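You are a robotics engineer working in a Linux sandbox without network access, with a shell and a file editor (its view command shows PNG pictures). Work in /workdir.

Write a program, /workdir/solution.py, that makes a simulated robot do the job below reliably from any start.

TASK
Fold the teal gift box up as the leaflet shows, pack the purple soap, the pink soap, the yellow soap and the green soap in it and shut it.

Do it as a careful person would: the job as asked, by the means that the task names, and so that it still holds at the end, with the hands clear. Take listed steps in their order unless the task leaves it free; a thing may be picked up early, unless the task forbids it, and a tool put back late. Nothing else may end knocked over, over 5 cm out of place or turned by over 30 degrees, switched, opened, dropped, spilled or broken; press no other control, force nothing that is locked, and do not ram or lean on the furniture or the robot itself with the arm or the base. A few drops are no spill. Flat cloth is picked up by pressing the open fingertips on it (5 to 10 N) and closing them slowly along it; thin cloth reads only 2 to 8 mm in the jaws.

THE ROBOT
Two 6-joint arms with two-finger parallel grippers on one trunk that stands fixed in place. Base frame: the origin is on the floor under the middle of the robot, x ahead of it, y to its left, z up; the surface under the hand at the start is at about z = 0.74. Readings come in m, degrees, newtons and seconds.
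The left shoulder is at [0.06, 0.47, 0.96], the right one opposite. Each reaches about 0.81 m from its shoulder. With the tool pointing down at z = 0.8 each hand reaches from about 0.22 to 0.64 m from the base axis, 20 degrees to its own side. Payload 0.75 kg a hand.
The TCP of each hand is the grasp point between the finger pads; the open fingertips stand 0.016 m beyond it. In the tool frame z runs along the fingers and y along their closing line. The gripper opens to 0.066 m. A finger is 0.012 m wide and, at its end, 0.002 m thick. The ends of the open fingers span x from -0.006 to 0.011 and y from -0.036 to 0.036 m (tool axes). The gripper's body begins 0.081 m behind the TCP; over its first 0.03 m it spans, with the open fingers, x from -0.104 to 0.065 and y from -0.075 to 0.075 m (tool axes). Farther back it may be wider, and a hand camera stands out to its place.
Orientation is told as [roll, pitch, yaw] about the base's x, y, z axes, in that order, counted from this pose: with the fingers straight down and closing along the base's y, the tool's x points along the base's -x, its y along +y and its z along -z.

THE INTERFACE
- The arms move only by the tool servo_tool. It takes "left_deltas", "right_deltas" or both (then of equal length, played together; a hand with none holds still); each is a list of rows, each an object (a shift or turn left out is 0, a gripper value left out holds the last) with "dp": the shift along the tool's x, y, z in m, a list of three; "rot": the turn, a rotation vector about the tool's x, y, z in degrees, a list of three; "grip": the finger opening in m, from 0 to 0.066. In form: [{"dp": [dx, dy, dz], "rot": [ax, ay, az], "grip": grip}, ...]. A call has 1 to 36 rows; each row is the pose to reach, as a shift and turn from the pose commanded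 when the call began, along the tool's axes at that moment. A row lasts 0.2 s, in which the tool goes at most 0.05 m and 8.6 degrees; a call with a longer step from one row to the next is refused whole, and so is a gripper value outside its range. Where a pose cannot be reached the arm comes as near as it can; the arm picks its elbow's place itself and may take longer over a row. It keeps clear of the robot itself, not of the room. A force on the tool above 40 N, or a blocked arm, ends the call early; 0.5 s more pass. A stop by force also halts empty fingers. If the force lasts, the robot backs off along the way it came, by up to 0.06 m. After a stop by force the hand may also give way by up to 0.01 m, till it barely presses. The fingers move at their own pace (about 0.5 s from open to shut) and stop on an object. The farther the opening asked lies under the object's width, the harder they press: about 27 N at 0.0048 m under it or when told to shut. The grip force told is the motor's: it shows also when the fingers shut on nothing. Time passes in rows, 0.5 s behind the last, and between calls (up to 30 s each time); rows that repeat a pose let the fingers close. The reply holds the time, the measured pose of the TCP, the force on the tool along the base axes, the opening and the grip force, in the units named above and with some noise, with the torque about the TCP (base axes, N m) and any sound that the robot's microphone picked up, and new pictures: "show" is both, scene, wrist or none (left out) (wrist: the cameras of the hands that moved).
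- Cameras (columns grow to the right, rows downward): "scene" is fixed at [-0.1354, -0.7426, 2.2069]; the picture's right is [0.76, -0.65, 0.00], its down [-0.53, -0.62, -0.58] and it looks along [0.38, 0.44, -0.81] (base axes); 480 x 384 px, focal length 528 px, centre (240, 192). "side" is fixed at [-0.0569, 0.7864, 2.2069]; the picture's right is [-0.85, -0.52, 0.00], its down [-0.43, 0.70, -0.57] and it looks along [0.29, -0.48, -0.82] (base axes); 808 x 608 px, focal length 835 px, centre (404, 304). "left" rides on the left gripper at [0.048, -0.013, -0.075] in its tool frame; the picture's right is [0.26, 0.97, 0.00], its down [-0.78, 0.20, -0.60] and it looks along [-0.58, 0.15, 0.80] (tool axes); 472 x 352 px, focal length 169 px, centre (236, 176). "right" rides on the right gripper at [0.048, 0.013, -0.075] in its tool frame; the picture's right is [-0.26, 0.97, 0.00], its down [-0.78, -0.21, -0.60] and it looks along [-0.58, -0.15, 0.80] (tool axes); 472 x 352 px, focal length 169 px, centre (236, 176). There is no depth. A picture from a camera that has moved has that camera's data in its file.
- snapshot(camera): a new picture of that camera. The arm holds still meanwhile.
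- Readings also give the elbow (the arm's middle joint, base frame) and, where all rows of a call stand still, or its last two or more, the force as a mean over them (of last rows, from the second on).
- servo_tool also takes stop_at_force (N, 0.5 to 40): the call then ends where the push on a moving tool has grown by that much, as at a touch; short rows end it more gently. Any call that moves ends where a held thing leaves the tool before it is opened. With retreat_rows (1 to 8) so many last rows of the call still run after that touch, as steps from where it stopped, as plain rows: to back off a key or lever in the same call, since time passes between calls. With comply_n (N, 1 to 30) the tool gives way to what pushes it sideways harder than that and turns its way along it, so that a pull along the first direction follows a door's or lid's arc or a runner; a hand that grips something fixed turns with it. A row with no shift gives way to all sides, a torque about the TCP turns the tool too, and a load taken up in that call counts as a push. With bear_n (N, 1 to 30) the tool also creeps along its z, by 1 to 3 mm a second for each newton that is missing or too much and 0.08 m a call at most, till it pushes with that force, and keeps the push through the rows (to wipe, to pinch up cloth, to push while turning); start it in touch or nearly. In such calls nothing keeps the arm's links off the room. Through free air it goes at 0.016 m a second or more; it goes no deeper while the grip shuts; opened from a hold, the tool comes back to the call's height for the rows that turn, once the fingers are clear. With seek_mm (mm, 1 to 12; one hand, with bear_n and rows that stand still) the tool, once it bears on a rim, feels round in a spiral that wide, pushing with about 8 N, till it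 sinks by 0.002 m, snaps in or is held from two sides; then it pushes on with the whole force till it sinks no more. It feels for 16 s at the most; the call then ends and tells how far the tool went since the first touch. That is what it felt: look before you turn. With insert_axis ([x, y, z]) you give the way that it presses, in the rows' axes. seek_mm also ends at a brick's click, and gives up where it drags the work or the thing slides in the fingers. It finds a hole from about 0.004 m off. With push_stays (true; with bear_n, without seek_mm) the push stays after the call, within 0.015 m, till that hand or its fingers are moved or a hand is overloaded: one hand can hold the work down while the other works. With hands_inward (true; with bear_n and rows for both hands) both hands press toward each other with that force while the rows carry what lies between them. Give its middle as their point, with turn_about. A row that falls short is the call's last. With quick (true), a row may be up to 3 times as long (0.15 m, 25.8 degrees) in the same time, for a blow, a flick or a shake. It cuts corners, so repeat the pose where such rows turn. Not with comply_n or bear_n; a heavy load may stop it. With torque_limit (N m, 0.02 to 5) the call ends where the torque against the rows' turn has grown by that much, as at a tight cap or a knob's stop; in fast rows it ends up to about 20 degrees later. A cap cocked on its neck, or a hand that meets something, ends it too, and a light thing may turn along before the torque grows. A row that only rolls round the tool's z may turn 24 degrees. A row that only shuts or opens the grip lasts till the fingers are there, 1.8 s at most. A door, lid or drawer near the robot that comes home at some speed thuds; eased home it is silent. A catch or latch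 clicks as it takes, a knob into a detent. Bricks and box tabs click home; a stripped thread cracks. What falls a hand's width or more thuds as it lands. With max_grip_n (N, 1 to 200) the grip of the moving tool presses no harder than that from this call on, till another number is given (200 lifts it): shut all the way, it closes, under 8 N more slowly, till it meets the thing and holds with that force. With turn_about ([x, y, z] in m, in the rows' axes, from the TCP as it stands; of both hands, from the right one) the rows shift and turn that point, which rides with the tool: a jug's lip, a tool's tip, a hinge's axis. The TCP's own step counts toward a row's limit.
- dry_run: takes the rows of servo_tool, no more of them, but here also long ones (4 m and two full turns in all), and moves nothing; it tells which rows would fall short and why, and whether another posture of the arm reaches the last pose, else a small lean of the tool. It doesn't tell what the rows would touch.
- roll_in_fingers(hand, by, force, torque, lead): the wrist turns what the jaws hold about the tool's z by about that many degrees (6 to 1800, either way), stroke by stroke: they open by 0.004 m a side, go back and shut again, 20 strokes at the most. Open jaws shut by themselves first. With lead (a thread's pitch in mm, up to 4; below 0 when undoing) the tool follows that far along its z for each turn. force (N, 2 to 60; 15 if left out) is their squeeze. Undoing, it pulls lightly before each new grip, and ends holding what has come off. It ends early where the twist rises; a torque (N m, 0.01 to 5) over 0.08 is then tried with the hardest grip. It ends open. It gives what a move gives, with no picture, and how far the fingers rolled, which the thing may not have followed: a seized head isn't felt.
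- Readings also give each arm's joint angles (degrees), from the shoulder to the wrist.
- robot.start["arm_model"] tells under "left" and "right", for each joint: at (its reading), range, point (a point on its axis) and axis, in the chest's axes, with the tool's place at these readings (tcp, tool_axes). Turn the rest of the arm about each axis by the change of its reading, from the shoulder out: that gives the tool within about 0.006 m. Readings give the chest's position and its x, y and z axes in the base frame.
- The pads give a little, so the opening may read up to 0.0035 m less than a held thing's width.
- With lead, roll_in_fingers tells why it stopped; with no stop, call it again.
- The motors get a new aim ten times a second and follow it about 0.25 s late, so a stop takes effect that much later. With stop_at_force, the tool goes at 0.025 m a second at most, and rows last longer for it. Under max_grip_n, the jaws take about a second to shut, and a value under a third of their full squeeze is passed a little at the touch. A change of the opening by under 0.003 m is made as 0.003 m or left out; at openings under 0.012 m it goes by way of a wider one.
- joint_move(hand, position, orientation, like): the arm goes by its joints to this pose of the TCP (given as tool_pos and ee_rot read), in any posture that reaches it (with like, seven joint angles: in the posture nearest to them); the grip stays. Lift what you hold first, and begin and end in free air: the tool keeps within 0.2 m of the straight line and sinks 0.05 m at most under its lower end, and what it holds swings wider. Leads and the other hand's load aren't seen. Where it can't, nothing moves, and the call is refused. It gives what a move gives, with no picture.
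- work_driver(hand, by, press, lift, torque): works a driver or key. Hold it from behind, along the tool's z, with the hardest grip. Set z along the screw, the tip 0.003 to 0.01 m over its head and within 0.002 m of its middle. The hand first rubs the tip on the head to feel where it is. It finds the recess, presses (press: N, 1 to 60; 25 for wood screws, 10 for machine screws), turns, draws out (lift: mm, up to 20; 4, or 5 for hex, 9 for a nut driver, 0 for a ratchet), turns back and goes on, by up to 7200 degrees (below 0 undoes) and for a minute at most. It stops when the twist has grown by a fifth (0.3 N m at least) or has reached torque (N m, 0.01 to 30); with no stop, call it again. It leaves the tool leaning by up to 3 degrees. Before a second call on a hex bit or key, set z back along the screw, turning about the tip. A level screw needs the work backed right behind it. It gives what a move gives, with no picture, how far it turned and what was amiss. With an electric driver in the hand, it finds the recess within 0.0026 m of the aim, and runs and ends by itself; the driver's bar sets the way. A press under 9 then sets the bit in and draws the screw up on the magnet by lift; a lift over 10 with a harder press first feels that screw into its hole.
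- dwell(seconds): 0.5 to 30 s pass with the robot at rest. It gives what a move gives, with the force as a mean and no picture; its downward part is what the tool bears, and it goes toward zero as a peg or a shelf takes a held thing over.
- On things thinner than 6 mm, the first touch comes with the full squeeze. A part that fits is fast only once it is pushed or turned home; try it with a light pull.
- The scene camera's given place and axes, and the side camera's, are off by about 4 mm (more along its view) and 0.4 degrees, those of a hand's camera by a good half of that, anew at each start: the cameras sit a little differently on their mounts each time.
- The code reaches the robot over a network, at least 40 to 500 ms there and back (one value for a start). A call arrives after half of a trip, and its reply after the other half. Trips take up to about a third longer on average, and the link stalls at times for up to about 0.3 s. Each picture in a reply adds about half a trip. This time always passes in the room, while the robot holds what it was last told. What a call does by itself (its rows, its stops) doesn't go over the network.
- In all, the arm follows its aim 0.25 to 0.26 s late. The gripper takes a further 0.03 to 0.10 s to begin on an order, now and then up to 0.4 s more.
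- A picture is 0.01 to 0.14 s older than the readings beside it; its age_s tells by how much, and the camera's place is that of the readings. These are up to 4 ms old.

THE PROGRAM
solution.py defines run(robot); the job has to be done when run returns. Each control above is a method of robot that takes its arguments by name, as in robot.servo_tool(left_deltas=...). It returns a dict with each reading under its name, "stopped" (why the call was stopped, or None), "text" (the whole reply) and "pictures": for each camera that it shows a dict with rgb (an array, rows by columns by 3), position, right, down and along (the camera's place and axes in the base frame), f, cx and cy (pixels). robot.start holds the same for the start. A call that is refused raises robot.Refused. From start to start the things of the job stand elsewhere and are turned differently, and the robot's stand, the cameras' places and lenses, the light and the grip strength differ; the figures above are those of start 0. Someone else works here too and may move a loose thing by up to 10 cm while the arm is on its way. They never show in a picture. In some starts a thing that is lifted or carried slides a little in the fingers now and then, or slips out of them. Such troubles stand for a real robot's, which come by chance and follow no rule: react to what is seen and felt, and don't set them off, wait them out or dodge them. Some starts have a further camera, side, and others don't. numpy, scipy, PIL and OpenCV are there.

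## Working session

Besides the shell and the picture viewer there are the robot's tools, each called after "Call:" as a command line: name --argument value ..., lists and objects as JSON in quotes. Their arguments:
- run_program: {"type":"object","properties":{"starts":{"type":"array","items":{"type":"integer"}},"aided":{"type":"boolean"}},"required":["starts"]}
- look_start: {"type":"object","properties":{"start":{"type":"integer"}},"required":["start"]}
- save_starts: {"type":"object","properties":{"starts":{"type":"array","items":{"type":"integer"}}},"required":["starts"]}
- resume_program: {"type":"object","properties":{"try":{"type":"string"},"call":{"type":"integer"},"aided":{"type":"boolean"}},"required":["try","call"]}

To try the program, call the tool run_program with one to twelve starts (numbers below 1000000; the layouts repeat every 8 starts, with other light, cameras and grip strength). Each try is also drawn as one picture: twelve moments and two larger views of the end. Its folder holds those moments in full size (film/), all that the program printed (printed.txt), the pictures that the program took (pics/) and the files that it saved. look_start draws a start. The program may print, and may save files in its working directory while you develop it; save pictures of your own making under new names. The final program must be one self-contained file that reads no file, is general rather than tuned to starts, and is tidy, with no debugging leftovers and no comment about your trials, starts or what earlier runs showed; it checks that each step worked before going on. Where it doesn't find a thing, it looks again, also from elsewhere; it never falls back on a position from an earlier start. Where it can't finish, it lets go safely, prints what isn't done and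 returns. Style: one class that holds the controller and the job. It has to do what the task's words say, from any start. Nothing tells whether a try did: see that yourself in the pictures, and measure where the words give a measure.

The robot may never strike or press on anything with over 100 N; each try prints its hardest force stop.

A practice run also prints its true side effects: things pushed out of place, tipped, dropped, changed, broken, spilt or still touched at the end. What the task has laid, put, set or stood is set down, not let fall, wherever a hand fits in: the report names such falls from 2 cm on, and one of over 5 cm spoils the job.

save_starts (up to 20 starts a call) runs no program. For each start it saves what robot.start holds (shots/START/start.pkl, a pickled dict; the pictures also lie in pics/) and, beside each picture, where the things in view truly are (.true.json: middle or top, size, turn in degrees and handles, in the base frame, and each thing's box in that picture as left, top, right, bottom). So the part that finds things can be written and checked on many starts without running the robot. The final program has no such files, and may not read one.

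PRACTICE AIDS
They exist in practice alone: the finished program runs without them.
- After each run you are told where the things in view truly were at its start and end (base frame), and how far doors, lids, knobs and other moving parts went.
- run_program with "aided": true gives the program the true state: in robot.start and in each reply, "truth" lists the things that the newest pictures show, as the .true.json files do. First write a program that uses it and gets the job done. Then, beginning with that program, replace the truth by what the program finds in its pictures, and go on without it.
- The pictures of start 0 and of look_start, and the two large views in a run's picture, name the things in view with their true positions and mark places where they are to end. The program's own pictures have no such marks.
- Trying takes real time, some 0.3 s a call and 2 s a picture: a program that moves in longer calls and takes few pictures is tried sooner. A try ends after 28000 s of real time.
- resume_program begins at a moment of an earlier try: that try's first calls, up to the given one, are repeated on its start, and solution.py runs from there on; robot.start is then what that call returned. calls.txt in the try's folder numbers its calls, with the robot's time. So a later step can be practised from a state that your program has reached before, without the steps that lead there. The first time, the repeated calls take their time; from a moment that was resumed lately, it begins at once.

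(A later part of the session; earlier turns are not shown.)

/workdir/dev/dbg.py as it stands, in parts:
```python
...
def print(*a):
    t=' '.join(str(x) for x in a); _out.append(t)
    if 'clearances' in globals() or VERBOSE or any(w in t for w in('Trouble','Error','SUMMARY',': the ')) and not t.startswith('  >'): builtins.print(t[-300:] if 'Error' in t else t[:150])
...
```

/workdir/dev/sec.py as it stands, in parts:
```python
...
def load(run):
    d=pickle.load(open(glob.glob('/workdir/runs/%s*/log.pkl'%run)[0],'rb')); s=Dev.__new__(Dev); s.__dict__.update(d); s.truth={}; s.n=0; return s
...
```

```bash
cd /workdir && cat dev/p4_fold.py
```

```text
    # ---- folding the tray ----

    def hold_down(self, hand, spot, force=10.0, yaw=-90, lean=25, height=None, frame=None):
        """Pin the card to the table with the fingertips."""
        def at(z, push=0):
            return self.pose(hand, (*spot, z), yaw, lean, grip=0.05, push=(0, 0, -push), frame=frame)
        self.travel({hand: at(0.02)}, height)
        self.follow({hand: [at(0.004), at(0.004, force)]})

    def shift_box(self, x, short=0.006, over=0.006):
        """Take the box between the outer fingers of both hands and slide it, square to the robot,
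        to that distance from the table's edge, unless it is there within these margins."""
        def at(hand, z, push=(0, 0, 0), touch=True, frame=None):
            side = np.radians(self.folds[hand + " side"])
            y = 0.1129 + (max(0.04 * np.cos(side) - 0.026 * np.sin(side), 0) if touch else 0.04 * np.cos(side) + 0.011)
            return self.pose(hand, (along, y, z), 0, 25, 90, 0.05, 1, push, frame)
        along = 0.03 if self.folds["left side"] < 45 else 0.0
        target = np.array([self.edge + x, 0, self.box[2], 0])
        aim = target.copy()
        for attempt in range(5):
            error = self.box - target
            if -short < error[0] < over and abs(error[1]) < 0.025 and abs(error[3]) < 3:
                return
            aim -= np.clip(error, -0.008, 0.008) * [attempt > 0, 0, 0, 0]
            self.approach(lambda: {hand: at(hand, 0.02, touch=False) for hand in HANDS})
            self.both(lambda hand: [at(hand, 0.001, touch=False), at(hand, 0, (0, 0, -1.5), False), at(hand, 0, (0, 0, -1.5)),
                                    at(hand, 0, (0, -3, -1))], step=0.008)
            self.both(lambda hand: [at(hand, 0, (0, -3, -1), frame=frame) for frame in np.linspace(self.box, aim, 4)],
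                      step=0.015, hold=2)
            self.box = aim.copy()
            self.both(lambda hand: [at(hand, 0), at(hand, 0.005, touch=False), at(hand, 0.05, touch=False)])
            self.inspect()
        raise Trouble("the box does not slide to its place")

    def scoop(self, hand, x, y, z, toward=90, push=(0, 0, 0), frame=None):
        """The goal that puts the lower finger of the open, leaning hand there, pad up."""
        return self.pose(hand, (x, y, z), toward - 90, 45, toward, OPEN, 1, push, frame)

    def flap_arc(self, hand, x, crease, radius, angles, force=0.0, frame=None):
        """Goals that lead the lower fingertip round a crease along x, behind the flap."""
        goals = []
        for angle in angles:
            sin, cos = np.sin(np.radians(angle)), np.cos(np.radians(angle))
            push = force * np.array([0, -sin, cos])
            goals.append(self.scoop(hand, x, crease + radius * cos + 0.003 * sin,
                                    max(0.002, CARD / 2 + radius * sin - 0.003 * cos), 90, push, frame))
        return goals

    def start_side(self, hand):
        """Bend a side up a little by its front ear, which hangs over the table's edge."""
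        def at(y, z):
            return self.scoop(hand, x, y, z, 55)
        self.shift_box(0.045, 0.005, 0.007)
        x = self.edge - 0.034 - self.box[0]
        missing = max(self.room_missing(hand, at(y, -0.009)) for y in (0.165, 0.139))
        x, low = x + missing, np.interp(missing, [0.005, 0.015], [-0.009, -0.005])
        self.report("finger at", x, missing)
        self.approach(lambda: {hand: at(0.167, 0.01)})
        self.hold_down(OTHER[hand], (-0.005, 0.0))
        self.follow({hand: [at(0.165, low), at(0.141, low), at(0.137, 0.008), at(0.131, 0.022)]}, step=0.005)
        self.wait(2)
        self.report("side started")
        self.follow({hand: [at(0.14, 0.004), at(0.17, 0.002)]}, step=0.01)

    def fold_side(self, hand):
        """Get under a started side and bend it far over, from where it springs back nearly upright."""
        def arc(angles, force=0.0):
            return self.flap_arc(hand, 0, 0.1114, 0.03, angles, force)
        self.shift_box(0.05, 0.012, 0.1)
        self.approach(lambda: {hand: self.scoop(hand, 0, 0.167, 0.015)})
        self.hold_down(OTHER[hand], (0, 0))
        self.follow({hand: [self.scoop(hand, 0, 0.163, 0.002)] + arc(range(0, 101, 10), 2.5)}, step=0.01)
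        self.steer({hand: arc((112, 122, 128, 130), 2.5)}, 2, step=0.01)
        self.wait(10)
        self.report("side over")
        self.follow({hand: arc(range(120, 49, -10)) + [self.scoop(hand, 0, 0.155, 0.03)]}, step=0.01)

    def fold_ears(self, ears):
        """Take one hand's front ear and the other's back ear by their faces and swing them in."""
        def at(hand, angle, side=85, grip=None):
            end = -1 if "front" in ears[hand] else 1
            name = ears[hand].replace(hand, "left")
            rotation, shift = panel_poses({"left side": side, name: angle})[name]
            tip = rotation @ [end * 0.0937, 0.1284, CARD / 2] + shift
            lean = np.interp(angle, [50, 90, 130, 145], [0, 18, 18, 12])
            return self.pose(hand, tip, (end - 1) * 90 - end * angle, lean, 90 + end * (90 - angle), grip)
        self.shift_box(0.086, 0.012, 0.03)
        start = {hand: max(self.folds[ears[hand]], 0) for hand in HANDS}
        self.approach(lambda: {hand: at(hand, start[hand], 72, 0.042) for hand in HANDS})
        self.both(lambda hand: [at(hand, start[hand], 80, 0.02)])
        self.grasp(HANDS, 200, 0.0008, 0.005)
        self.both(lambda hand: [at(hand, angle) for angle in np.linspace(start[hand] + 10, 145, 14)], step=0.01)
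        self.wait(8)
        self.report("ear over")
        self.check_grip(HANDS, 0.0008, 0.005)
        self.both(lambda hand: [at(hand, angle, 80) for angle in range(135, 84, -10)], step=0.01)
        self.release(HANDS, 0.016)

    def raise_front(self, hand):
        """Lift the front wall, which hangs over the table's edge, from its side."""
        def at(angle, y):
            sin, cos = np.sin(np.radians(angle)), np.cos(np.radians(angle))
            return self.scoop(hand, -0.0592 - radius * cos - 0.009 * sin, y, 0.058 * sin + low * cos, 55 + 0.35 * angle)
        self.shift_box(0.086)
        radius, low = self.box[0] - 0.0592 - (self.edge - 0.034), -0.01
        missing = max(self.room_missing(hand, at(0, y)) for y in (0.128, 0.094))
        radius, low = radius - missing, np.interp(missing, [0.003, 0.015], [-0.01, -0.005])
        self.report("radius", radius, missing)
        self.approach(lambda: {hand: self.scoop(hand, -0.0592 - radius, 0.13, 0.01, 55)})
        self.hold_down(OTHER[hand], (0.025, 0.0), 15, yaw=90, lean=30)
        self.follow({hand: [at(0, 0.128), at(0, 0.1), at(10, 0.094)]}, step=0.005, hold=0)
        self.follow({hand: [at(angle, 0.094) for angle in range(20, 91, 10)]}, step=0.01)
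        self.wait(5)
        self.report("front up")
        self.follow({hand: [at(angle, 0.094) for angle in range(80, 29, -10)]
                     + [at(30, 0.135), self.scoop(hand, -0.09, 0.16, 0.03, 55)]}, step=0.01)

    def roll_front(self, hand):
        """Roll the inner wall over with the far finger while the other hand stands its side upright."""
        def side(y, z, lean, toward, grip, push=0):
            return self.pose(other, (0.025, y, z), 0, lean, toward, grip, push=(0, 0, -push))

        def at(x, z, grip, back, ahead=0.0, down=0.0):
            return self.pose(hand, (x, 0.045, z), -90, np.hypot(back, 18), np.degrees(np.arctan2(18, -back)), grip, 1,
                             (ahead, 0, -down))
        other = OTHER[hand]
        self.shift_box(0.143, 0.015, 0.02)
        self.approach(lambda: {other: side(0.116, 0.008, 9, 0, 0.042)}, 0.08)
        self.follow({other: [side(0.112, 0.007, 10, 8, 0.012)]})
        self.grasp([other], 200, 0.0008, 0.005)
        self.follow({other: [side(0.112, 0.004, 10, 8, 0, 15)]})
        self.approach(lambda: {hand: at(-0.145, 0.045, 0, 0)}, 0.09)
        self.follow({hand: [at(*goal) for goal in (
            (-0.11, 0.055, 0, 8, 0.5), (-0.064, 0.074, 0.03, 12, 0.8), (-0.044, 0.072, 0.06, 15, 1.8, 0.5),
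            (-0.031, 0.062, 0.06, 22, 1.2, 1.5), (-0.024, 0.052, 0.042, 28, 1.5, 3))]}, step=0.004, swing=3)
        for goal in ((-0.021, 0.043, 0.043, 22, 2, 5), (-0.023, 0.031, 0.038, 12, 1.5, 7), (-0.031, 0.02, 0.029, 6, 1, 9),
                     (-0.04, 0.014, 0.02, 2, 1, 9), (-0.047, 0.012, 0.013, 0, 1, 8)):
            self.follow({hand: [at(*goal)]}, step=0.003, swing=3)
            self.report("roll")
        self.folds.update(front=90, top=58, inner=121)
        self.grasp([hand], 200, 0.006, 0.012)
        self.report("squeezed")

    def press_top(self, hand):
        """Bear on the ridge of the rolled wall with the shut fingers, a little under the arm's force limit."""
        def at(z, down=0.0):
            return self.pose(hand, (-0.0515, 0.07, z), 0, 27, 48, 0, push=(0, 0, -down))
        self.approach(lambda: {hand: at(0.058)}, 0.06)
        down = 10.0
        for _ in range(4):
            self.follow({hand: [at(0.042, down)]}, step=0.003, hold=3)
            self.report("press", down, self.reading[hand + "_contact_force"], self.tip(hand))
            missing = 33 - np.linalg.norm(self.reading[hand + "_contact_force"])
            if missing < 3:
                break
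            down += min(0.7 * missing, 8)
        self.wait(8)
        self.report("pressed")

    def lock_front(self, hand):
        """Roll the front wall over the ears and press its tabs home."""
        other = OTHER[hand]
        self.roll_front(hand)
        self.follow({other: [self.raised(self.goal[other], -1)]})
        self.release([other], 0.03)
        self.grasp([hand], 10, 0.006, 0.012)
        self.press_top(other)
        self.release([hand], 0.02)
        self.report("released")
        self.folds.update(top=85, inner=95)
        self.press_top(hand)

    # ---- folding the lid ----

    def pinch(self, hand, grip=None, frame=None):
        """The goal that has the front wall between the fingers."""
        return self.pose(hand, (-0.056, 0.045, 0.014), -90, 18, grip=grip, frame=frame)

    def take_tray(self, hand, x, y, yaw):
        """Grip the front wall and slide the box to that place."""
        self.approach(lambda: {hand: self.pinch(hand, 0.04)})
        self.grasp([hand], 200, 0.006, 0.014)
        start, self.box = self.box, np.array([x, y, self.box[2], yaw])
        self.follow({hand: [self.pinch(hand, frame=frame) for frame in np.linspace(start, self.box, 7)]}, step=0.012)
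        self.check_grip([hand], 0.006, 0.014)

    def move_tray(self, x, y, yaw):
        """Slide the tray to that place, unless it stands there."""
        for _ in range(4):
            if np.all(np.abs(self.box - [x, y, 0, yaw]) < [0.02, 0.02, 1, 6]):
                return
            self.take_tray("left", x, y, yaw)
            self.release(["left"], 0.035)
            self.inspect()
        raise Trouble("the box does not slide to its place")

    def get_under(self, hand, outside, inside):
        """Tip the tray with the other hand, which holds it, and slide a finger under the lid.
        Two functions give the finger's goals."""
        other = OTHER[hand]
        self.approach(lambda: {hand: self.raised(outside(), 0.04)}, 0.08)
        axes, origin = self.box_frame()
        position, rotation = self.goal[other][:2]
        pivot, tip = origin - 0.0607 * axes[:, 0], turn(axes[:, 1], -10)
        self.follow({other: [(pivot + tip @ (position - pivot), tip @ rotation, None, np.zeros(3))]}, swing=3)
        self.report("tipped")
        self.follow({hand: [outside(), inside()]})
        self.follow({other: [(position, rotation, None, -3 * Z)]}, swing=3)
        self.release([other], 0.035)

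    def sideways(self):
        """The frame, square to the robot, of the box that stands with its lid to the right."""
        return self.box + [0, 0, 0, 90]

    def fold_flap(self, hand, name, angle):
        """Bend a flap of the lid over to that angle, from which it springs back."""
        def frame():
            return self.sideways() if name == "tuck" else self.box

        def arc(angles, force=0.0):
            return self.flap_arc(hand, along, crease, 0.024, angles, force, frame())
        other = OTHER[hand]
        if name == "tuck":
            self.take_tray(other, self.edge + 0.135, 0.085, -90)
            along, crease, spot = -0.04, 0.2087, (0.04, -0.145)
        else:
            self.take_tray(other, self.edge + 0.1, SIGN[other] * 0.05, 0)
            along, crease, spot = 0.162, 0.107, (0.14, 0.0)
        self.get_under(hand, lambda: self.scoop(hand, along, crease + 0.05, 0.003, frame=frame()), lambda: arc([1])[0])
        self.hold_down(other, spot, 15, height=0.09, frame=frame())
        self.report("held")
        self.follow({hand: arc(np.linspace(10, angle - 30, 10), 2.5)}, step=0.01)
        self.steer({hand: arc(angle - np.array([25, 12, 4, 0]), 2.5)}, 3, step=0.01)
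        self.wait(10)
        self.report("flap over")
        self.follow({hand: arc(angle * np.linspace(1, 0.5, 7)) + [self.scoop(hand, along, crease + 0.025, 0.05, frame=frame())]},
                    step=0.01)

    def raise_back(self):
        """Lift the lid by its end till the back wall stands against the ears."""
        def at(y, z):
            return self.scoop("right", -0.035, y, z, frame=self.sideways())

        def arc(angles):
            return self.flap_arc("right", -0.035, 0.0592, 0.128, angles, 0.8, self.sideways())
        self.take_tray("left", self.edge + 0.135, 0.085, -90)
        self.get_under("right", lambda: at(0.222, 0.008), lambda: at(0.187, 0.008))
        self.hold_down("left", (0.04, 0.015), 12, frame=self.sideways())
        self.follow({"right": arc(range(10, 101, 10))}, step=0.012)
        self.wait(10)
        self.report("back up")
        self.folds["back"] = 45
        self.follow({"right": arc(range(90, 39, -10)) + [at(0.21, 0.1)]}, step=0.012)

    def shut_lid(self):
        """The right hand brings the lid down and backs the box while the left one pushes the tuck in."""
        def on_lid(back, lid, reach, lean, away=0.0):
            rotation, shift = panel_poses({"back": back, "lid": max(lid, self.folds["lid"])})["lid"]
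            x, _, z = rotation @ [0.1003 + reach, 0, -0.003] + shift
            force = rotation[:, 2] * 0.1 / reach * (away == 0)
            return self.pose("right", (0, x + away, z), 0, lean, 90, OPEN, -1, (0, force[0], force[2]), self.sideways())

        def on_back(lean, ahead, down):
            return self.pose("right", (0, 0.0625, 0.03), 0, lean, 90, OPEN, 1, (0, -ahead, -down), self.sideways())

        def on_tuck(y, z, lean=20, ahead=0.0):
            return self.pose("left", (0, y, z), 0, lean, 90, 0, 0, (0, -ahead, 0), self.sideways())
        self.move_tray(self.edge + 0.115, 0.03, -90)
        rest = self.folds["back"]
        self.approach(lambda: {"left": on_tuck(0.074, 0.02, 35), "right": on_lid(rest - 5, 0, 0.095, 50, 0.04)})
        self.follow({"left": [on_tuck(0.064, 0.02, 35)]})
        self.follow({"right": [on_lid(rest, 0, 0.095, 50), on_lid(65, 8, 0.095, 50), on_lid(88, 10, 0.09, 50)]}, step=0.008)
        goals = [on_lid(90, 25, 0.075, 48), on_lid(90, 40, 0.062, 45), on_lid(90, 53, 0.056, 42), on_back(38, 0, 2)]
        self.steer({"right": goals, "left": [on_tuck(0.064, 0.02, 35)] * len(goals)}, 3, step=0.008)
        self.follow({"left": [on_tuck(0.072, 0.025, 35), on_tuck(0.072, 0.052)]}, step=0.01)
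        self.report("ready")
        stages = ((0.06, 38, 1, 2), (0.052, 38, 3, 2), (0.045, 38, 3, 2), (0.045, 31, 3, 3), (0.047, 25, 2.5, 4),
                  (0.05, 20, 2, 5), (0.054, 20, 1, 5))
        self.steer({"left": [on_tuck(y, 0.052, 20, ahead) for y, _, ahead, _ in stages],
                    "right": [on_back(lean, 0.7 * ahead, down) for _, lean, ahead, down in stages]}, 3, step=0.008)
        self.follow({"left": [on_tuck(0.065, 0.055), on_tuck(0.11, 0.07, 30)], "right": [on_back(20, 0, 4)]})
        self.report("left out")
        self.follow({"right": [on_back(16, 0, 5), on_back(12, 0, 7)]}, step=0.008)
        self.wait(3)
        self.report("pressed")

    # ---- the soaps ----

    def take_soap(self, name):
        """Look at a soap from close by and grip it. Gives the hand, and a function that
        makes its goal with the soap that high over some frame."""
        def at(frame, height, grip=None):
            return self.pose(hand, (0, 0, 0.007 + height), 0, lean, 180, grip, frame=frame)
        hand = "left" if self.soaps[name][1] > 0 else "right"
        for _ in range(3):
            soap = self.soaps[name]
            for lean in (15, 25, 35):
                if all(self.reaches(hand, at(soap + [0.01, 0, 0, 0], height)) for height in (0, 0.07)):
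                    break
            self.travel({hand: at(soap, 0.06, OPEN)}, 0.07, hold=2)
            if not self.find_soap(name, [self.shot(hand)]):
                raise Trouble("the %s soap is not where it was" % name)
            if np.linalg.norm((self.soaps[name] - soap)[:2]) < 0.025:
                break
        soap = self.soaps[name]
        in_box = np.all(np.abs(self.in_box_frame(soap)) < [0.06, 0.11])
        self.follow({hand: [at(soap, 0.03, 0.048 if in_box else 0.06), at(soap, CARD * in_box)]}, step=0.01, hold=2)
        self.grasp([hand], 15, 0.012, 0.045)
        return hand, at

    def in_box_frame(self, place):
        axes, origin = self.box_frame()
        return (axes.T @ (place[:3] - origin))[:2]

    def set_down(self, hand, goal):
        self.check_grip([hand], 0.012, 0.045)
        self.follow({hand: [goal]}, step=0.006, hold=2)
        self.release([hand], self.width(hand) + 0.008)
        self.let_go(hand, 0.07)

    def in_the_way(self, name):
        x, y, _, yaw = self.soaps[name]
        return abs(y) - np.abs(turn(Z, yaw)[1]) @ SOAP / 2 < CLEAR

    def park_soap(self, name):
        """Set a soap down at the nearest free place beside the room that the folding needs."""
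        hand, at = self.take_soap(name)
        soap, others = self.soaps[name], [place for other, place in self.soaps.items() if other != name]
        places = [np.array([x, SIGN[hand] * y, soap[2], 0]) for x in self.edge + np.arange(0.07, 0.33, 0.02)
                  for y in CLEAR + np.arange(0.04, 0.2, 0.02)]
        free = [place for place in places if all(np.linalg.norm((place - other)[:2]) > 0.085 for other in others)]
        place = min(free, key=lambda place: np.linalg.norm((place - soap)[:2]))
        self.follow({hand: [at(soap, 0.025), at(place, 0.025)]}, step=0.015)
        self.set_down(hand, at(place, -0.001))

    def clear_table(self):
        """Find the soaps and move those that lie in the way."""
        for _ in range(8):
            self.find_soaps(list(SOAP_HUES))
            names = [name for name in SOAP_HUES if self.in_the_way(name)]
            if not names:
                return
            self.attempt(self.park_soap, names[0])
        raise Trouble("the soaps cannot be moved out of the way")

    def pack_soap(self, name, slot):
        """Carry a soap low to the tray's side, lift it over the wall and lay it in its slot."""
        def by_box(y):
            axes, origin = self.box_frame()
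            return np.r_[origin + axes @ [0.004, y, CARD], self.box[3]]
        hand, at = self.take_soap(name)
        soap = self.soaps[name]
        if abs(self.in_box_frame(soap)[1]) < 0.11:
            self.follow({hand: [at(soap, 0.051)]}, step=0.015)
        else:
            self.follow({hand: [at(soap, 0.025), at(by_box(SIGN[hand] * 0.21), 0.023)]}, step=0.015, hold=2)
            self.check_grip([hand], 0.012, 0.045)
            self.look()
            self.follow({hand: [at(by_box(SIGN[hand] * 0.16), height) for height in (0.023, 0.048)]}, step=0.015)
        self.follow({hand: [at(by_box(slot), 0.048)]}, step=0.015)
        self.set_down(hand, at(by_box(slot), -0.001))
        self.report("packed")

    def pack(self):
        """Lay the soaps in a row, from the tray's sides inward."""
        self.move_tray(self.edge + 0.105, 0, 0)
        self.find_soaps(list(SOAP_HUES))
        self.rise_to(self.over_box)
        for name in sorted(SOAP_HUES, key=lambda name: self.soaps[name][0]):
            free = [slot for slot in SLOTS if slot not in self.packed.values()]
            slot = free[0 if self.soaps[name][1] > 0 else -1]
            for _ in range(4):
                self.attempt(self.pack_soap, name, slot)
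                if not self.find_soap(name, self.inspect()):
                    self.find_soaps([name])
                    self.rise_to(self.over_box)
                self.report("in box", name, self.in_box_frame(self.soaps[name]) - [0.004, slot])
                if np.all(np.abs(self.in_box_frame(self.soaps[name]) - [0.004, slot]) < [0.018, 0.013]):
                    self.packed[name] = slot
                    break
            else:
                raise Trouble("the %s soap is not in the box" % name)

    # ---- the job ----

    def attempt(self, step, *arguments):
        """Try a step, and back off if it goes wrong; tells whether it ran through."""
        try:
            step(*arguments)
            return True
        except Trouble as trouble:
            print("%s: %s" % (step.__name__, trouble))
            self.back_off()
            return False

    def fold(self, wanted, slack, step, *arguments):
        """Repeat a step till its creases are seen at the wanted angles, less the slack at most."""
        for _ in range(4):
            before = {name: self.folds[name] for name in wanted}
            done = self.attempt(step, *arguments)
            self.inspect(*((wanted, before) if done else (before, wanted)))
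            if all(self.folds[name] > angle - slack for name, angle in wanted.items()):
                return
        raise Trouble("the %s does not stay folded" % " and the ".join(wanted))

    def prepare(self):
        if not any(self.attempt(self.survey) for _ in range(3)):
            raise Trouble("the flat box is not found")
        self.clear_table()
        self.inspect()

    def fold_sides(self):
        for hand in HANDS:
            self.fold({hand + " side": 19, hand + " front ear": 9}, 10, self.start_side, hand)
        for hand in HANDS:
            self.fold({hand + " side": 76}, 12, self.fold_side, hand)

    def fold_all_ears(self):
        for ears in (("left front ear", "right back ear"), ("left back ear", "right front ear")):
            self.fold(dict.fromkeys(ears, 85), 25, self.fold_ears, dict(zip(HANDS, ears)))

    def fold_front(self):
        self.fold({"front": 43}, 15, self.raise_front, "left")

    def lock(self):
        self.fold({"front": 90, "top": 90, "inner": 90}, 20, self.lock_front, "left")
        self.folds.update(dict.fromkeys([name for name in PANELS if "side" in name or name in ("front", "top", "inner")], 90))

    def fold_flaps(self):
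        for hand in HANDS:
            self.fold({hand + " wing": 95}, 12, self.fold_flap, hand, hand + " wing", 165)
        self.fold({"tuck": 72}, 15, self.fold_flap, "right", "tuck", 130)

    def fold_back(self):
        self.fold({"back": 45}, 15, self.raise_back)

    def shut(self):
        self.fold({"back": 87, "lid": 93, "tuck": 86}, 12, self.shut_lid)

    def stages(self):
        return (("find the box and the soaps", self.prepare), ("fold the sides up", self.fold_sides),
                ("fold the ears in", self.fold_all_ears), ("fold the front wall up", self.fold_front),
                ("roll the inner wall over", self.lock), ("fold the lid's flaps", self.fold_flaps),
                ("fold the back wall up", self.fold_back), ("pack the soaps", self.pack), ("shut the lid", self.shut))
```

```bash
cd /workdir && cat dev/dbg.py dev/full.py dev/mk.sh dev/from.sh dev/from.py dev/lg.py dev/sec.py dev/v.py dev/dry.py dev/e24.py
```

```text
import pickle, base64, traceback, time
np.set_printoptions(precision=4,suppress=True,linewidth=220)
SHORT={'left side':'left side','right side':'right side','front wall':'front','wall top':'top','inner wall':'inner','back wall':'back','lid':'lid','lid flap':'tuck','left lid wing':'left wing','right lid wing':'right wing'}
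def ab(n): return ''.join(w[0] for w in n.split()) if ' ' in n else n
class Dev(BoxPacker):
    def boot(s,state=None):
        s.log=[]; s.looks=[]; s.shots=[]; s.n=0; s.truth={}
        if state:
            d=pickle.loads(base64.b64decode(state)); s.__dict__.update(d)
            s.reading=dict(s.reading,**{k:v for k,v in s.robot.start.items()})
            s.robot.start['pictures']=dict.fromkeys(d.get('cams',('scene',)))
            if 'calibrated' not in d: s.calibrated=dict(s.offset)
            if not hasattr(s,'looks'): s.looks=[]
            if 'goal' not in d:
                s.goal={}; [s.rebase(h) for h in HANDS]
        s.note(s.robot.start)
    def note(s,r):
        for t in r.get('truth',[]):
            n=t['name'].replace('teal gift box ',''); s.truth[SHORT.get(n,n)]=dict(t,n=s.n)
    def call(s,control,**a):
        r=super().call(control,**a); s.n+=1; s.note(r)
        s.log.append(dict(n=s.n,r={k:v for k,v in r.items() if k!='pictures'},offset=dict(s.offset),aim=dict(s.aim),heading=dict(s.heading),box=s.box.copy(),folds=dict(s.folds)))
        for l in r['text'].split('\n'):
            if any(w in l for w in('reach','sound','clear','click','short','hear','stopped')): print('  >',s.n,l[:160])
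        return r
    def report(s,*a):
        if s.dry: return
        if len(a)==1 and s.truth: s.tr(a[0])
        else: print(s.n,*a)
    def play(s,tracks,**k):
        st={h:(s.aim[h]+s.offset[h],s.grip[h]) for h in HANDS}; worst={}
        for i in range(0,len(next(iter(tracks.values()))),1):
            for h,t in tracks.items(): st[h]=(t[i][0]+s.offset[h],t[i][1])
            if s.dry:
                for n,v in clearances(s,st,tracks if k.get('free') and i>2 else ()).items(): worst[n]=min(worst.get(n,1),v)
        bad={n:round(v*1000) for n,v in worst.items() if v<(.015 if 'j6' in n or 'table' in n else .012)}
        bad,s.lastbad={n:v for n,v in bad.items() if v<s.lastbad.get(n,99)-1},bad
        if bad: print('  !! call',s.n+1,traceback.extract_stack()[-3].name,traceback.extract_stack()[-4].name,bad)
        return super().play(tracks,**k)
    dry=False; shown={}; lastbad={}
    def soap(s,n):
        t=s.truth[n+' soap']; return np.r_[np.array(t['centre'][:2])+s.tdelta[:2],s.box[2],(t['yaw']+180)%180-90]
    def ck(s,name):
        if s.dry: return
        s.cams=list(s.robot.start['pictures']); d={k:v for k,v in s.__dict__.items() if k not in('robot','log','looks','shots')}; d['reading']={k:v for k,v in s.reading.items() if k!='pictures'}
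        pickle.dump(d,open(f'ck_{name}.pkl','wb')); print('== ck',name,'call',s.n,'t',s.reading['t'])
    def tr(s,tag=''):
        if s.dry: return
        b=s.truth.get('teal gift box'); 
        f=' '.join('%s=%.0f'%(''.join(w[0] for w in n.split()) if ' ' in n else n,t['now']) for n,t in sorted(s.truth.items()) if 'now' in t and t['n']==s.n and abs(t['now']-s.shown.get(n,0))>1.5)
        s.shown={**s.shown,**{n:t['now'] for n,t in s.truth.items() if 'now' in t and t['n']==s.n and abs(t['now']-s.shown.get(n,0))>1.5}}
        print(s.n,tag,'|',f,'|',(b['centre'],b['yaw']+90,b['tilt']) if b and b['n']==s.n else '','| err L',s.err('left'),'R',s.err('right'),'Ft %.1f %.1f'%(s.ft('left'),s.ft('right')))
    def shot(s,c,reply=None):
        r=super().shot(c,reply); s.shots.append(dict(r,n=s.n,truth=dict(s.truth),box=s.box.copy(),folds=dict(s.folds),offset=dict(s.offset))); return r
    def look(s,*g):
        if s.dry:
            if g: s.folds.update(g[0])
            return [None]
        b=s.box.copy(); r=super().look(*g)
        e=''
        if s.truth:
            if not hasattr(s,'tdelta'): s.tdelta=s.box-s.tbox(); print('tdelta',s.tdelta)
            e=(s.box-s.tbox()-s.tdelta)*[1000,1000,1000,1]; e[3]=(e[3]+180)%360-180; e='err %s'%e[[0,1,3]].round(1)
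        fr=[f.name for f in traceback.extract_stack()]; tag=fr[-2][:3]+':'+fr[-3]
        print(s.n,tag,'a%.2f n%d'%(s.report_fit[0],s.report_fit[1][0]),'mv',((s.box-b)*[1000,1000,1000,1])[[0,1,3]].round().astype(int),e,' '.join('%s=%.0f~%.0f(%s)'%(ab(n),s.folds[n],sd,s.truth.get(n,{}).get('now')) for n,sd in zip(g[0] if g else (),s.report_fit[1][1][4:])))
        return r
    def find_soap(s,n,shots):
        if s.dry: return True
        r=super().find_soap(n,shots); t=s.truth.get(n+' soap'); e=''
        if t and r and hasattr(s,'tdelta'):
            e=(s.soaps[n]-s.soap(n))*[1000,1000,0,1]; e[3]=(e[3]+90)%180-90; e='err %s'%e[[0,1,3]].round().astype(int)
        if len(shots)==1 or not r or s.report_soap<.45 or n not in s.told: print(s.n,n,'%.2f'%s.report_soap,s.soaps.get(n),e)
        s.told=s.told|{n}
        return r
    told=set()
    def survey(s):
        if s.dry: return
        super().survey()
        if s.truth: s.tdelta=s.box-s.tbox(); print('tdelta',s.tdelta,'true edge',s.edge-s.tdelta[0])
    def check_grip(s,*a):
        if not s.dry: super().check_grip(*a)
    def ft(s,h):
        q=s.read_joints(h); c=s.solve_joints(h,*s.command[h],q)[0]; at,tool,P,A=s.links(h,q)
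        m=np.cross(A[0],at+tool@TIP-P[0]); return (c-q)[0]*STIFFNESS[0]/np.linalg.norm(m)*np.sign(m[0])
    def tbox(s):
        A=[[0,0,0]];B=[s.truth['teal gift box']['centre']]
        T=panel_poses({n:t['now'] for n,t in s.truth.items() if 'now' in t})
        mid={'front ear':.1327,'back ear':.1327}
        for n,t in s.truth.items():
            if n in PANELS and t['n']==s.truth['teal gift box']['n'] and n in('left side','right side','front','back'):
                A.append([*PANELS[n][1],0]);B.append(t['pivot'])
        A=np.array(A)[:,:2];B=np.array(B)[:,:2];a=A-A.mean(0);b=B-B.mean(0)
        yaw=np.degrees(np.arctan2((a[:,0]*b[:,1]-a[:,1]*b[:,0]).sum(),(a*b).sum())) if len(A)>2 else s.truth['teal gift box']['yaw']+90
        return np.r_[B.mean(0)-turn(Z,yaw)[:2,:2]@A.mean(0),.74,yaw]
    def sync(s):
        if s.dry: return
        if not hasattr(s,'tdelta'): s.tdelta=s.box-s.tbox()
        s.box=s.tbox()+s.tdelta
    def err(s,h):
        return np.round(1000*(s.true_pose(h)[0]-s.goal[h][0])).astype(int)
def job(s,first=0,last=8):
    for i,(n,f) in list(enumerate(s.stages()))[first:last+1]:
        f(); s.ck(str(i+1)); s.done=i+1
import builtins,io
_out=[]
def print(*a):
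    t=' '.join(str(x) for x in a); _out.append(t)
    if 'clearances' in globals() or VERBOSE or any(w in t for w in('Trouble','Error','SUMMARY',': the ')) and not t.startswith('  >'): builtins.print(t[-300:] if 'Error' in t else t[:150])
VERBOSE=False
def run(robot):
    if STATE:
        s=Dev.__new__(Dev); s.robot=robot
    else: s=Dev(robot)
    s.boot(STATE); s.dry='clearances' in globals()
    if s.dry: robot.s=s
    try: main(s)
    except Trouble as t: print('Trouble',t)
    except Exception: print(traceback.format_exc()[-1500:])
    if not s.dry:
        print('SUMMARY done',getattr(s,'done',0),'calls',s.n,' '.join('%s=%.0f'%(ab(n),t['now']) for n,t in sorted(s.truth.items()) if 'now' in t)); open('out.txt','w').write('\n'.join(_out)+'\n')
    if not s.dry: pickle.dump(dict(shots=s.shots,calibrated=s.calibrated,tdelta=getattr(s,'tdelta',None),log=s.log,offset=s.offset,mount=s.mount,chain=s.chain,lag_data=s.lag_data),open('log.pkl','wb'))
def main(s):
    job(s)
#!/bin/bash
# usage: mk.sh experiment.py [checkpoint.pkl]
cd /workdir
cat dev/p[0-9]_*.py dev/dbg.py $1 > solution.py
if [ -n "$2" ]; then echo "STATE='$(base64 -w0 $2)'" >> solution.py; python3 -c "import pickle;print('resume at call',pickle.load(open('$2','rb'))['n'])"; else echo "STATE=None" >> solution.py; fi
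python3 -m py_compile solution.py
#!/bin/bash
# from.sh RUN K : build for resuming after stage K of that run
cd /workdir; printf "def main(s):\n    job(s,$2,${3:-8})\n" > dev/from.py; dev/mk.sh dev/from.py runs/$1*/ck_$2.pkl
def main(s):
    job(s,1,8)
# lg.py run n1,n2,.. : tip (box frame, mirrored), finger +1, force for logged calls
import sys; a=sys.argv; sys.argv=['x']; __name__='lg'; exec(open('/workdir/dev/sec.py').read())
s=load(a[1]); hs=a[3].split(',') if len(a)>3 else HANDS
ns=[int(x) for x in a[2].split(',')] if ',' in a[2] or '-' not in a[2] else range(int(a[2].split('-')[0]),int(a[2].split('-')[1])+1)
for n in ns:
    at(s,n); l=[l for l in s.log if l['n']==n][0]
    if 'left_tool_pos' not in l['r']: continue
    if 'offset' in l: s.offset=l['offset']
    print(n,*['%s mid%s f1%s w%.1f F%s'%(h[0],(s.tip(h)*1000).round().astype(int),(s.tip(h,1)*1000).round().astype(int),1000*s.width(h),np.round(s.reading[h+'_contact_force']).astype(int)) for h in hs],s.box.round(3))
# side section (box x-z plane) of card and hands at logged calls: sec.py run n1,n2,.. [y0 y1]
import sys,glob,pickle
src=''.join(open(f).read() for f in sorted(glob.glob('/workdir/dev/p[0-9]_*.py')))+open('/workdir/dev/dbg.py').read(); exec(src); exec(open('/workdir/dev/geo.py').read())
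from PIL import Image,ImageDraw
def load(run):
    d=pickle.load(open(glob.glob('/workdir/runs/%s*/log.pkl'%run)[0],'rb')); s=Dev.__new__(Dev); s.__dict__.update(d); s.truth={}; s.n=0; return s
def at(s,n):
    s.truth={}
    for l in s.log:
        if l['n']>n: break
        s.n=l['n']; s.note(l['r']); last=l
        if 'left_tool_pos' in l['r']: s.reading=l['r']
    s.offset=last.get('offset',s.offset)
    s.folds={**last['folds'],**{k:t['now'] for k,t in s.truth.items() if 'now' in t and k in PANELS}}
    for k,t in s.truth.items():
        if 'now' in t and k not in PANELS: pass
    s.box=s.tbox()+(s.tdelta if s.tdelta is not None else 0)
if __name__=='__main__':
    s=load(sys.argv[1]); ns=[int(a) for a in sys.argv[2].split(',')]; ax=int(sys.argv[3]) if len(sys.argv)>3 else 0
    c0=float(sys.argv[4]) if len(sys.argv)>4 else 0; K=2400
    W=Image.new('RGB',(500*min(3,len(ns)),420*((len(ns)+2)//3)),'white'); D=ImageDraw.Draw(W)
    for i,n in enumerate(ns):
        at(s,n); A,o=s.box_frame(); ox,oy=500*(i%3)+250,420*(i//3)+400
        def px(P): return [(ox+(p[ax]-c0)*K,oy-p[2]*K) for p in P]
        for h,col in zip(HANDS,('red','blue')):
            F,B,_=hand_pts(s,h,s.read_joints(h)+s.offset[h],s.reading[h+'_gripper_width'])
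            for x,y in px((np.vstack([F,B])-o)@A):
                if abs(x-ox)<248 and oy-400<y: D.point((x,y),col)
        for k,(R,t) in panel_poses(s.folds).items():
            P=np.c_[np.array(PANELS[k][3]),np.full(len(PANELS[k][3]),CARD/2)]@R.T+t; q=[(min(max(x,ox-249),ox+249),max(y,oy-400)) for x,y in px(P)]; D.line(q+q[:1],'teal',1)
        D.text((ox-240,oy-395),str(n),'black')
    W.save('/tmp/v.png')
import sys,glob
from PIL import Image
fs=sorted(glob.glob('/workdir/runs/%s*/pics/*.png'%sys.argv[1]),key=lambda f:int(f.split('/')[-1].split('_')[0]))
sel=[int(a) for a in sys.argv[2].split(',')] if len(sys.argv)>2 and sys.argv[2]!='all' else range(len(fs))
k=float(sys.argv[3]) if len(sys.argv)>3 else 1.5
fs=[fs[i] for i in sel]; print([f.split('/')[-1] for f in fs])
w,h=int(472*k),int(352*k); c=2 if len(fs)<5 else 3
W=Image.new('RGB',(w*min(c,len(fs)),h*((len(fs)+c-1)//c)))
for i,f in enumerate(fs): W.paste(Image.open(f).convert('RGB').resize((w,h),Image.LANCZOS),(w*(i%c),h*(i//c)))
W.save('/tmp/v.png')
# runs solution.py against a perfect kinematic robot, with the collision model
import sys; src=open('/workdir/solution.py').read(); exec(src); exec(open('/workdir/dev/geo.py').read())
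class R:
    dry=True; start={}; t=0
    def reply(r):
        s=r.s; d=dict(s.reading,stopped=None,text='',truth=[],pictures={c:dict(rgb=np.zeros((4,4,3)),f=1,cx=0,cy=0,position=X,right=X,down=Y,along=Z) for c in('left','right','side','scene')})
        for h in HANDS:
            p,Rm=s.links(h,s.aim[h])[:2]; d[h+'_tool_pos']=p; d[h+'_ee_rot']=Rotation.from_matrix(Rm@DOWN.T).as_euler('xyz',degrees=True)
            d[h+'_joint angles']=np.insert(s.aim[h],2,0); d[h+'_gripper_width']=s.grip[h]
        return d
    def servo_tool(r,**k):
        for n,rows in k.items():
            if n.endswith('deltas'):
                r.t+=.2*len(rows)/sum(x.endswith('deltas') for x in k)
                P=np.array([[0,0,0]]+[w['dp'] for w in rows]); Q=Rotation.from_rotvec([[0,0,0]]+[w['rot'] for w in rows],degrees=True)
                a=np.linalg.norm(np.diff(P,axis=0),axis=1).max(); b=np.degrees((Q[:-1].inv()*Q[1:]).magnitude()).max()
                if a>.05 or b>8.6: print('  !! row too long',r.s.n+1,a,b)
        r.t+=1; return r.reply()
    def dwell(r,seconds): r.t+=seconds; return r.reply()
    def dry_run(r,**k): return dict(text='')
    def snapshot(r,camera): return r.reply()
Dev.learn_lag=lambda s,h:None
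r=R(); run(r); print('dry: calls',r.s.n,'time',round(r.t))
def main(s):
    if s.dry:
        s.box=np.array([.39,.03,.74,20]); s.edge=.241; s.folds=dict.fromkeys(PANELS,0.); s.packed={}
        s.soaps={n:np.array([*p,.74,a]) for n,p,a in(('purple',(.305,.28),5),('pink',(.61,.29),-33),('yellow',(.30,-.25),-40),('green',(.616,-.274),40))}
        s.find_soaps=lambda n:s.rise_to(s.over_side); s.in_box_frame0=s.in_box_frame
        ps=s.pack_soap
        def pk(n,slot): ps(n,slot); s.soaps[n]=s.box+[.004,slot,0,0]
        pk.__name__='pk'; s.pack_soap=pk
    job(s)
```

```bash
cd /workdir && cat runs/058_start4/out.txt | head -60; python3 dev/lg.py 058 29-36; cat dev/geo.py; nproc; free -g
```

```text
31 app:shift_box a0.99 n297 mv [-1  0  0] err [-0.2 -0.  -0.1] 
  > 33 stopped in row 7 (left hand): the force on the tool passed its limit at 40 N (the readings are from after the stop); the commanded pose is now the measured one
start_side: the arm was stopped: stopped in row 7 (left hand): the force on the tool passed its limit at 40 N (the readings are from after the stop); the commanded pose is now the measured one
39 ins:fold a0.99 n459 mv [1 0 0] err [ 0.6 -0.  -0.2] ls=1~1(0.0) lfe=1~1(-0.0)
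42 app:shift_box a0.99 n290 mv [-1  0  0] err [-0.2 -0.1 -0.1] 
  > 44 stopped in row 8 (left hand): the force on the tool passed its limit at 40 N (the readings are from after the stop); the commanded pose is now the measured one
start_side: the arm was stopped: stopped in row 8 (left hand): the force on the tool passed its limit at 40 N (the readings are from after the stop); the commanded pose is now the measured one
50 ins:fold a0.99 n463 mv [0 1 0] err [ 0.9  0.  -0.2] ls=1~1(0.0) lfe=1~1(0.0)
53 app:shift_box a0.99 n290 mv [-1  0  0] err [-0.5 -0.2 -0.1] 
  > 55 stopped in row 7 (left hand): the force on the tool passed its limit at 40 N (the readings are from after the stop); the commanded pose is now the measured one
start_side: the arm was stopped: stopped in row 7 (left hand): the force on the tool passed its limit at 40 N (the readings are from after the stop); the commanded pose is now the measured one
61 ins:fold a0.99 n462 mv [1 0 0] err [ 0.5 -0.1 -0.1] ls=1~1(0.0) lfe=1~1(0.0)
64 app:shift_box a0.99 n290 mv [-1  0  0] err [-0.4 -0.1 -0.2] 
  > 66 stopped in row 8 (left hand): the force on the tool passed its limit at 40 N (the readings are from after the stop); the commanded pose is now the measured one
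start_side: the arm was stopped: stopped in row 8 (left hand): the force on the tool passed its limit at 40 N (the readings are from after the stop); the commanded pose is now the measured one
72 ins:fold a0.99 n462 mv [1 0 0] err [ 0.8  0.  -0.2] ls=1~1(0.0) lfe=1~1(0.0)
Trouble the left side and the left front ear does not stay folded
SUMMARY done 0 calls 72 back=0 front=0 inner=0 lbe=0 lfe=0 ls=0 lw=0 lid=-0 rbe=0 rfe=0 rs=-0 rw=0 top=0 tuck=0
29 l mid[ 30 141  84] f1[ 30 164  73] w51.2 F[ 2 -1  5] r mid[ 30 142  85] f1[ 30 166  74] w51.2 F[-10  -6   2] [ 0.385  0.022  0.739 30.674]
32 l mid[ 30 141  32] f1[ 29 164  21] w51.2 F[1 1 4] r mid[ 30 142  31] f1[ 30 165  20] w51.2 F[-3 -3  4] [ 0.385  0.022  0.739 30.674]
33 l mid[ 29 138  12] f1[ 29 161   1] w51.2 F[ 6 -5 -4] r mid[ 32 141  11] f1[ 31 164   0] w51.2 F[ 2  2 -1] [ 0.385  0.022  0.739 30.674]
34 l mid[ 29 135  15] f1[ 29 164   1] w65.0 F[ 4 -5 -3] r mid[ 32 136  14] f1[ 31 165   0] w65.3 F[ 0  0 -1] [ 0.385  0.022  0.739 30.674]
35 l mid[ 29 158  47] f1[ 28 188  33] w65.7 F[ 7 -6 -8] r mid[ 32 136  14] f1[ 31 166   0] w65.7 F[ 0  2 -1] [ 0.385  0.022  0.739 30.674]
36 l mid[ 29 158  47] f1[ 28 188  33] w65.7 F[ 6 -6 -8] r mid[ 28 159  42] f1[ 27 189  29] w66.0 F[ 2  2 -9] [ 0.385  0.022  0.739 30.674]
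# dev only: collision model of the hands
from scipy.spatial import cKDTree
def _box(x,y,z,d=.008):
    g=[np.linspace(a,b,max(2,int(abs(b-a)/d)+1)) for a,b in (x,y,z)]
    P=np.stack(np.meshgrid(*g,indexing='ij'),-1); m=np.ones(P.shape[:3],bool); m[1:-1,1:-1,1:-1]=False
    return P[m]
def finger_pts(w):
    out=[]
    for z in np.r_[np.arange(.016,-.054,-.003),-.06,-.07,-.08]:
        t=min(.016-z,.07); x0,x1=-.004-t*.29,.007+t*.2; y0,y1=t*.11,.002+t*.36
        for sg in(1,-1): out.append(_box((x0,x1),(sg*(w/2+y0),sg*(w/2+y1)),(z,z),.005))
    return np.vstack(out)
BODY=np.vstack([_box((-.025,.025),(-.075,.075),(-.111,-.081)),_box((-.104,-.06),(-.025,.025),(-.135,-.081)),_box((-.07,0),(-.02,.02),(-.16,-.115)),
   _box((.035,.065),(-.03,.03),(-.10,-.072)),_box((0,.05),(-.02,.02),(-.11,-.085)),_box((-.03,.03),(-.035,.035),(-.22,-.111))])
_FC={}
def hand_pts(s,h,joints,w):
    at,tool,pts,_=s.links(h,joints); k=round(w,3)
    if k not in _FC: _FC[k]=finger_pts(k)
    return at+_FC[k]@tool.T, at+BODY@tool.T, pts
def clearances(s,state):
    H={h:hand_pts(s,h,*state[h]) for h in HANDS}; out={}
    out['hands']=cKDTree(np.vstack(H['left'][:2])).query(np.vstack(H['right'][:2]))[0].min()
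    for h in HANDS:
        A=np.vstack(hand_pts(s,h,state[h][0],.066)[:2]); out[h+' stand']=np.hypot(np.maximum(A[:,0]-.16,0),np.maximum(A[:,2]-.83,0)).min()-.019
        out[h+' table']=H[h][1][:,2].min()-s.box[2]
        out[h+' j6']=abs(state[h][0][4])/1000
    return out
def _panel_pts():
    out={}
    for n,(_,_,_,o) in PANELS.items():
        o=np.array(o); g=np.stack(np.meshgrid(np.arange(o[:,0].min(),o[:,0].max()+.001,.0055),np.arange(o[:,1].min(),o[:,1].max()+.001,.0055)),-1).reshape(-1,2)
        g=np.array([p for p in g if cv2.pointPolygonTest((o*1000).astype(np.float32),tuple(p*1000),True)>-1]+list(o)); out[n]=np.c_[g,np.full(len(g),CARD/2)]
    return out
PP=_panel_pts()
_cl=clearances
def clearances(s,state,free=()):
    out=_cl(s,state); T=panel_poses(s.folds); A,o=s.box_frame()
    names=np.concatenate([[n]*len(p) for n,p in PP.items()]); P=np.vstack([p@T[n][0].T+T[n][1] for n,p in PP.items()])@A.T+o
    tree=cKDTree(P)
    for h in HANDS:
        d,i=tree.query(hand_pts(s,h,*state[h])[1]); out[h+' body/'+names[i[d.argmin()]]]=d.min()
        if h in free:
            d,i=tree.query(hand_pts(s,h,*state[h])[0]); out[h+' finger/'+names[i[d.argmin()]]]=d.min()+.007
    return out
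2
               total        used        free      shared  buff/cache   available
Mem:               3           0           3           0           0           3
Swap:              0           0           0
```

```bash
cd /workdir && python3 - <<'E'
import pickle
d=pickle.load(open('runs/058_start4/log.pkl','rb'))
for l in d['log']:
    if l['r']['stopped']:
        print(l['n'],l['r']['text'][:1500]); break
E
cat runs/057_start4/out.txt | head -80
```

```text
33 t: 82.0
left_tool_pos: [0.3406, 0.1679, 0.766]
left_ee_rot: [-24.0, 5.2, 37.1]
left_contact_force: [5.5, -5.4, -3.8]
left_moment: [0.07, -0.02, -0.01]
left_gripper_width: 0.0512
left_grip_force: 0.1
left_joint angles: [42.9, 25.2, 0.0, 124.3, 49.7, 11.5, 33.7]
left_elbow: [0.193, 0.3459, 1.2061]
right_tool_pos: [0.4915, -0.0789, 0.7705]
right_ee_rot: [26.2, -3.2, 32.2]
right_contact_force: [2.4, 2.2, -0.9]
right_moment: [0.01, -0.24, -0.04]
right_gripper_width: 0.0512
right_grip_force: 0.0
right_joint angles: [33.5, 58.6, 0.0, 54.2, 28.8, 66.4, -11.1]
right_elbow: [0.2991, -0.312, 1.0651]
left joints allow a turn about the tool's z of: [210.0, -140.0]
right joints allow a turn about the tool's z of: [180.0, -160.0]
chest position: [0.0, -0.0001, 0.9601]
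chest axes: [[1.0, 0.0, 0.0], [0.0, 1.0, 0.0001], [0.0, -0.0001, 1.0]]
stops so far: 1, the hardest at 40 N
stopped in row 7 (left hand): the force on the tool passed its limit at 40 N (the readings are from after the stop); the commanded pose is now the measured one
5 rough [ 0.372  0.032  0.74  32.   ]
11 fit 2352 [ 0.3846  0.0218  0.7391 30.6811]
11 agree 0.9713467048710601
11 edge 0.24625605304287193
tdelta [-0.0023 -0.0062 -0.0009 -0.7616] true edge 0.2485314608633117
14 purple 0.54 [0.438  0.3145 0.7391 4.5   ] err [ 6 -2 -2]
14 pink 0.65 [  0.556    0.308    0.7391 -15.    ] err [ 7 -2 -2]
14 yellow 0.59 [  0.505   -0.173    0.7391 -18.    ] err [-1  1  4]
14 green 0.58 [ 0.599  -0.271   0.7391 36.    ] err [-2 -1  0]
16 yellow 0.65 [  0.5055  -0.1745   0.7391 -22.5   ] err [0 0 0]
28 ins:prepare a0.99 n457 mv [1 0 0] err [ 0.7 -0.5 -0.1] 
== ck 1 call 28 t 69.4
31 app:shift_box a0.99 n291 mv [-1  0  0] err [ 0.1 -0.1 -0. ] 
38 ins:shift_box a0.99 n383 mv [-2 -1  1] err [-2.6  1.5  0. ] 
38 finger at -0.07202936949268324 -0.025999999999999995
41 app:start_side a0.99 n364 mv [1 0 0] err [-1.8  1.9 -0.1] 
46 side started | lfe=5 ls=47 | ([0.298, 0.005, 0.741], 1.0, 0) | err L [ 1  4 -3] R [1 0 2] Ft -0.9 -0.3
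50 ins:fold a0.99 n393 mv [-1  2  0] err [-3.2  2.4  0.1] ls=25~1(23.3) lfe=12~6(1.1)
50 finger at -0.07226554369889132 -0.025999999999999995
53 app:start_side a0.99 n384 mv [0 0 0] err [-3.1  2.5  0. ] 
  > 57 stopped in row 5 (right hand): the force on the tool passed its limit at 50 N (the readings are from after the stop); the commanded pose is now the measured one
start_side: the arm was stopped: stopped in row 5 (right hand): the force on the tool passed its limit at 50 N (the readings are from after the stop); the commanded pose is now the measured one
63 ins:fold a0.99 n386 mv [-1 -3  0] err [-2.8  1.7 -0. ] rs=3~1(0.1) rfe=4~3(0.0)
63 finger at -0.07183959486456998 -0.025999999999999995
66 app:start_side a0.99 n379 mv [0 0 0] err [-3.2  1.6 -0. ] 
  > 70 stopped in row 6 (right hand): the force on the tool passed its limit at 46 N (the readings are from after the stop); the commanded pose is now the measured one
start_side: the arm was stopped: stopped in row 6 (right hand): the force on the tool passed its limit at 46 N (the readings are from after the stop); the commanded pose is now the measured one
76 ins:fold a0.99 n354 mv [-2 -2  0] err [-2.4  1.7 -0. ] rs=2~1(0.1) rfe=2~3(0.0)
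76 finger at -0.07004579862517085 -0.025999999999999995
79 app:start_side a0.99 n363 mv [-1  0  0] err [-3.2  1.8 -0.1] 
  > 83 stopped in row 5 (right hand): the force on the tool passed its limit at 48 N (the readings are from after the stop); the commanded pose is now the measured one
start_side: the arm was stopped: stopped in row 5 (right hand): the force on the tool passed its limit at 48 N (the readings are from after the stop); the commanded pose is now the measured one
89 ins:fold a0.99 n354 mv [-1 -1  0] err [-2.1  2.7 -0.1] rs=2~1(0.1) rfe=-1~3(0.0)
92 app:shift_box a0.99 n281 mv [0 0 0] err [-2.   2.8 -0.1] 
99 ins:shift_box a0.99 n350 mv [-6  5  0] err [-2.3  2.5 -0.2] 
102 app:shift_box a0.99 n280 mv [0 0 0] err [-2.   2.7 -0.3] 
109 ins:shift_box a0.99 n350 mv [-6 10  0] err [-1.4  2.5 -0.2] 
112 app:shift_box a0.99 n279 mv [0 0 0] err [-1.7  2.9 -0.3] 
119 ins:shift_box a0.98 n353 mv [-6  7  0] err [-1.7  2.3  0.1] 
122 app:shift_box a0.99 n281 mv [0 0 0] err [-1.8  2.5 -0.1] 
129 ins:shift_box a0.99 n350 mv [-5  7 -1] err [-1.7  2.6 -0.1] 
start_side: the box does not slide to its place
135 ins:fold a0.99 n347 mv [0 0 0] err [-2.2  2.6 -0.2] rs=2~1(-0.0) rfe=0~2(0.0)
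Traceback (most recent call last):
  File "solution.py", line 1448, in run
    try: main(s)
         ~~~~^^^
  File "solution.py", line 1454, in main
    job(s)
    ~~~^^^
  File "solution.py", line 1435, in job
    f(); s.ck(str(i+1)); s.done=i+1
    ~^^
  File "solution.py", line 1301, in fold_sides
    self.fold({hand + " side": 19, hand + " front ear": 9}, 10, self.start_side, hand)
    ~~~~~~~~~^^^^^^^^^^^^^^^^^^^^^^^^^^^^^^^^^^^^^^^^^^^^^^^^^^^^^^^^^^^^^^^^^^^^^^^^^
  File "solution.py", line 1291, in fold
    raise Trouble("the %s does not stay folded" % " and the ".join(wanted))
<run_path>.Trouble: the right side and the right front ear does not stay folded

SUMMARY done 1 calls 135 back=-0 front=-0 inner=-0 lbe=0 lfe=1 ls=23 lw=0 lid=0 rbe=0 rfe=0 rs=-0 rw=0 top=-0 tuck=0
```

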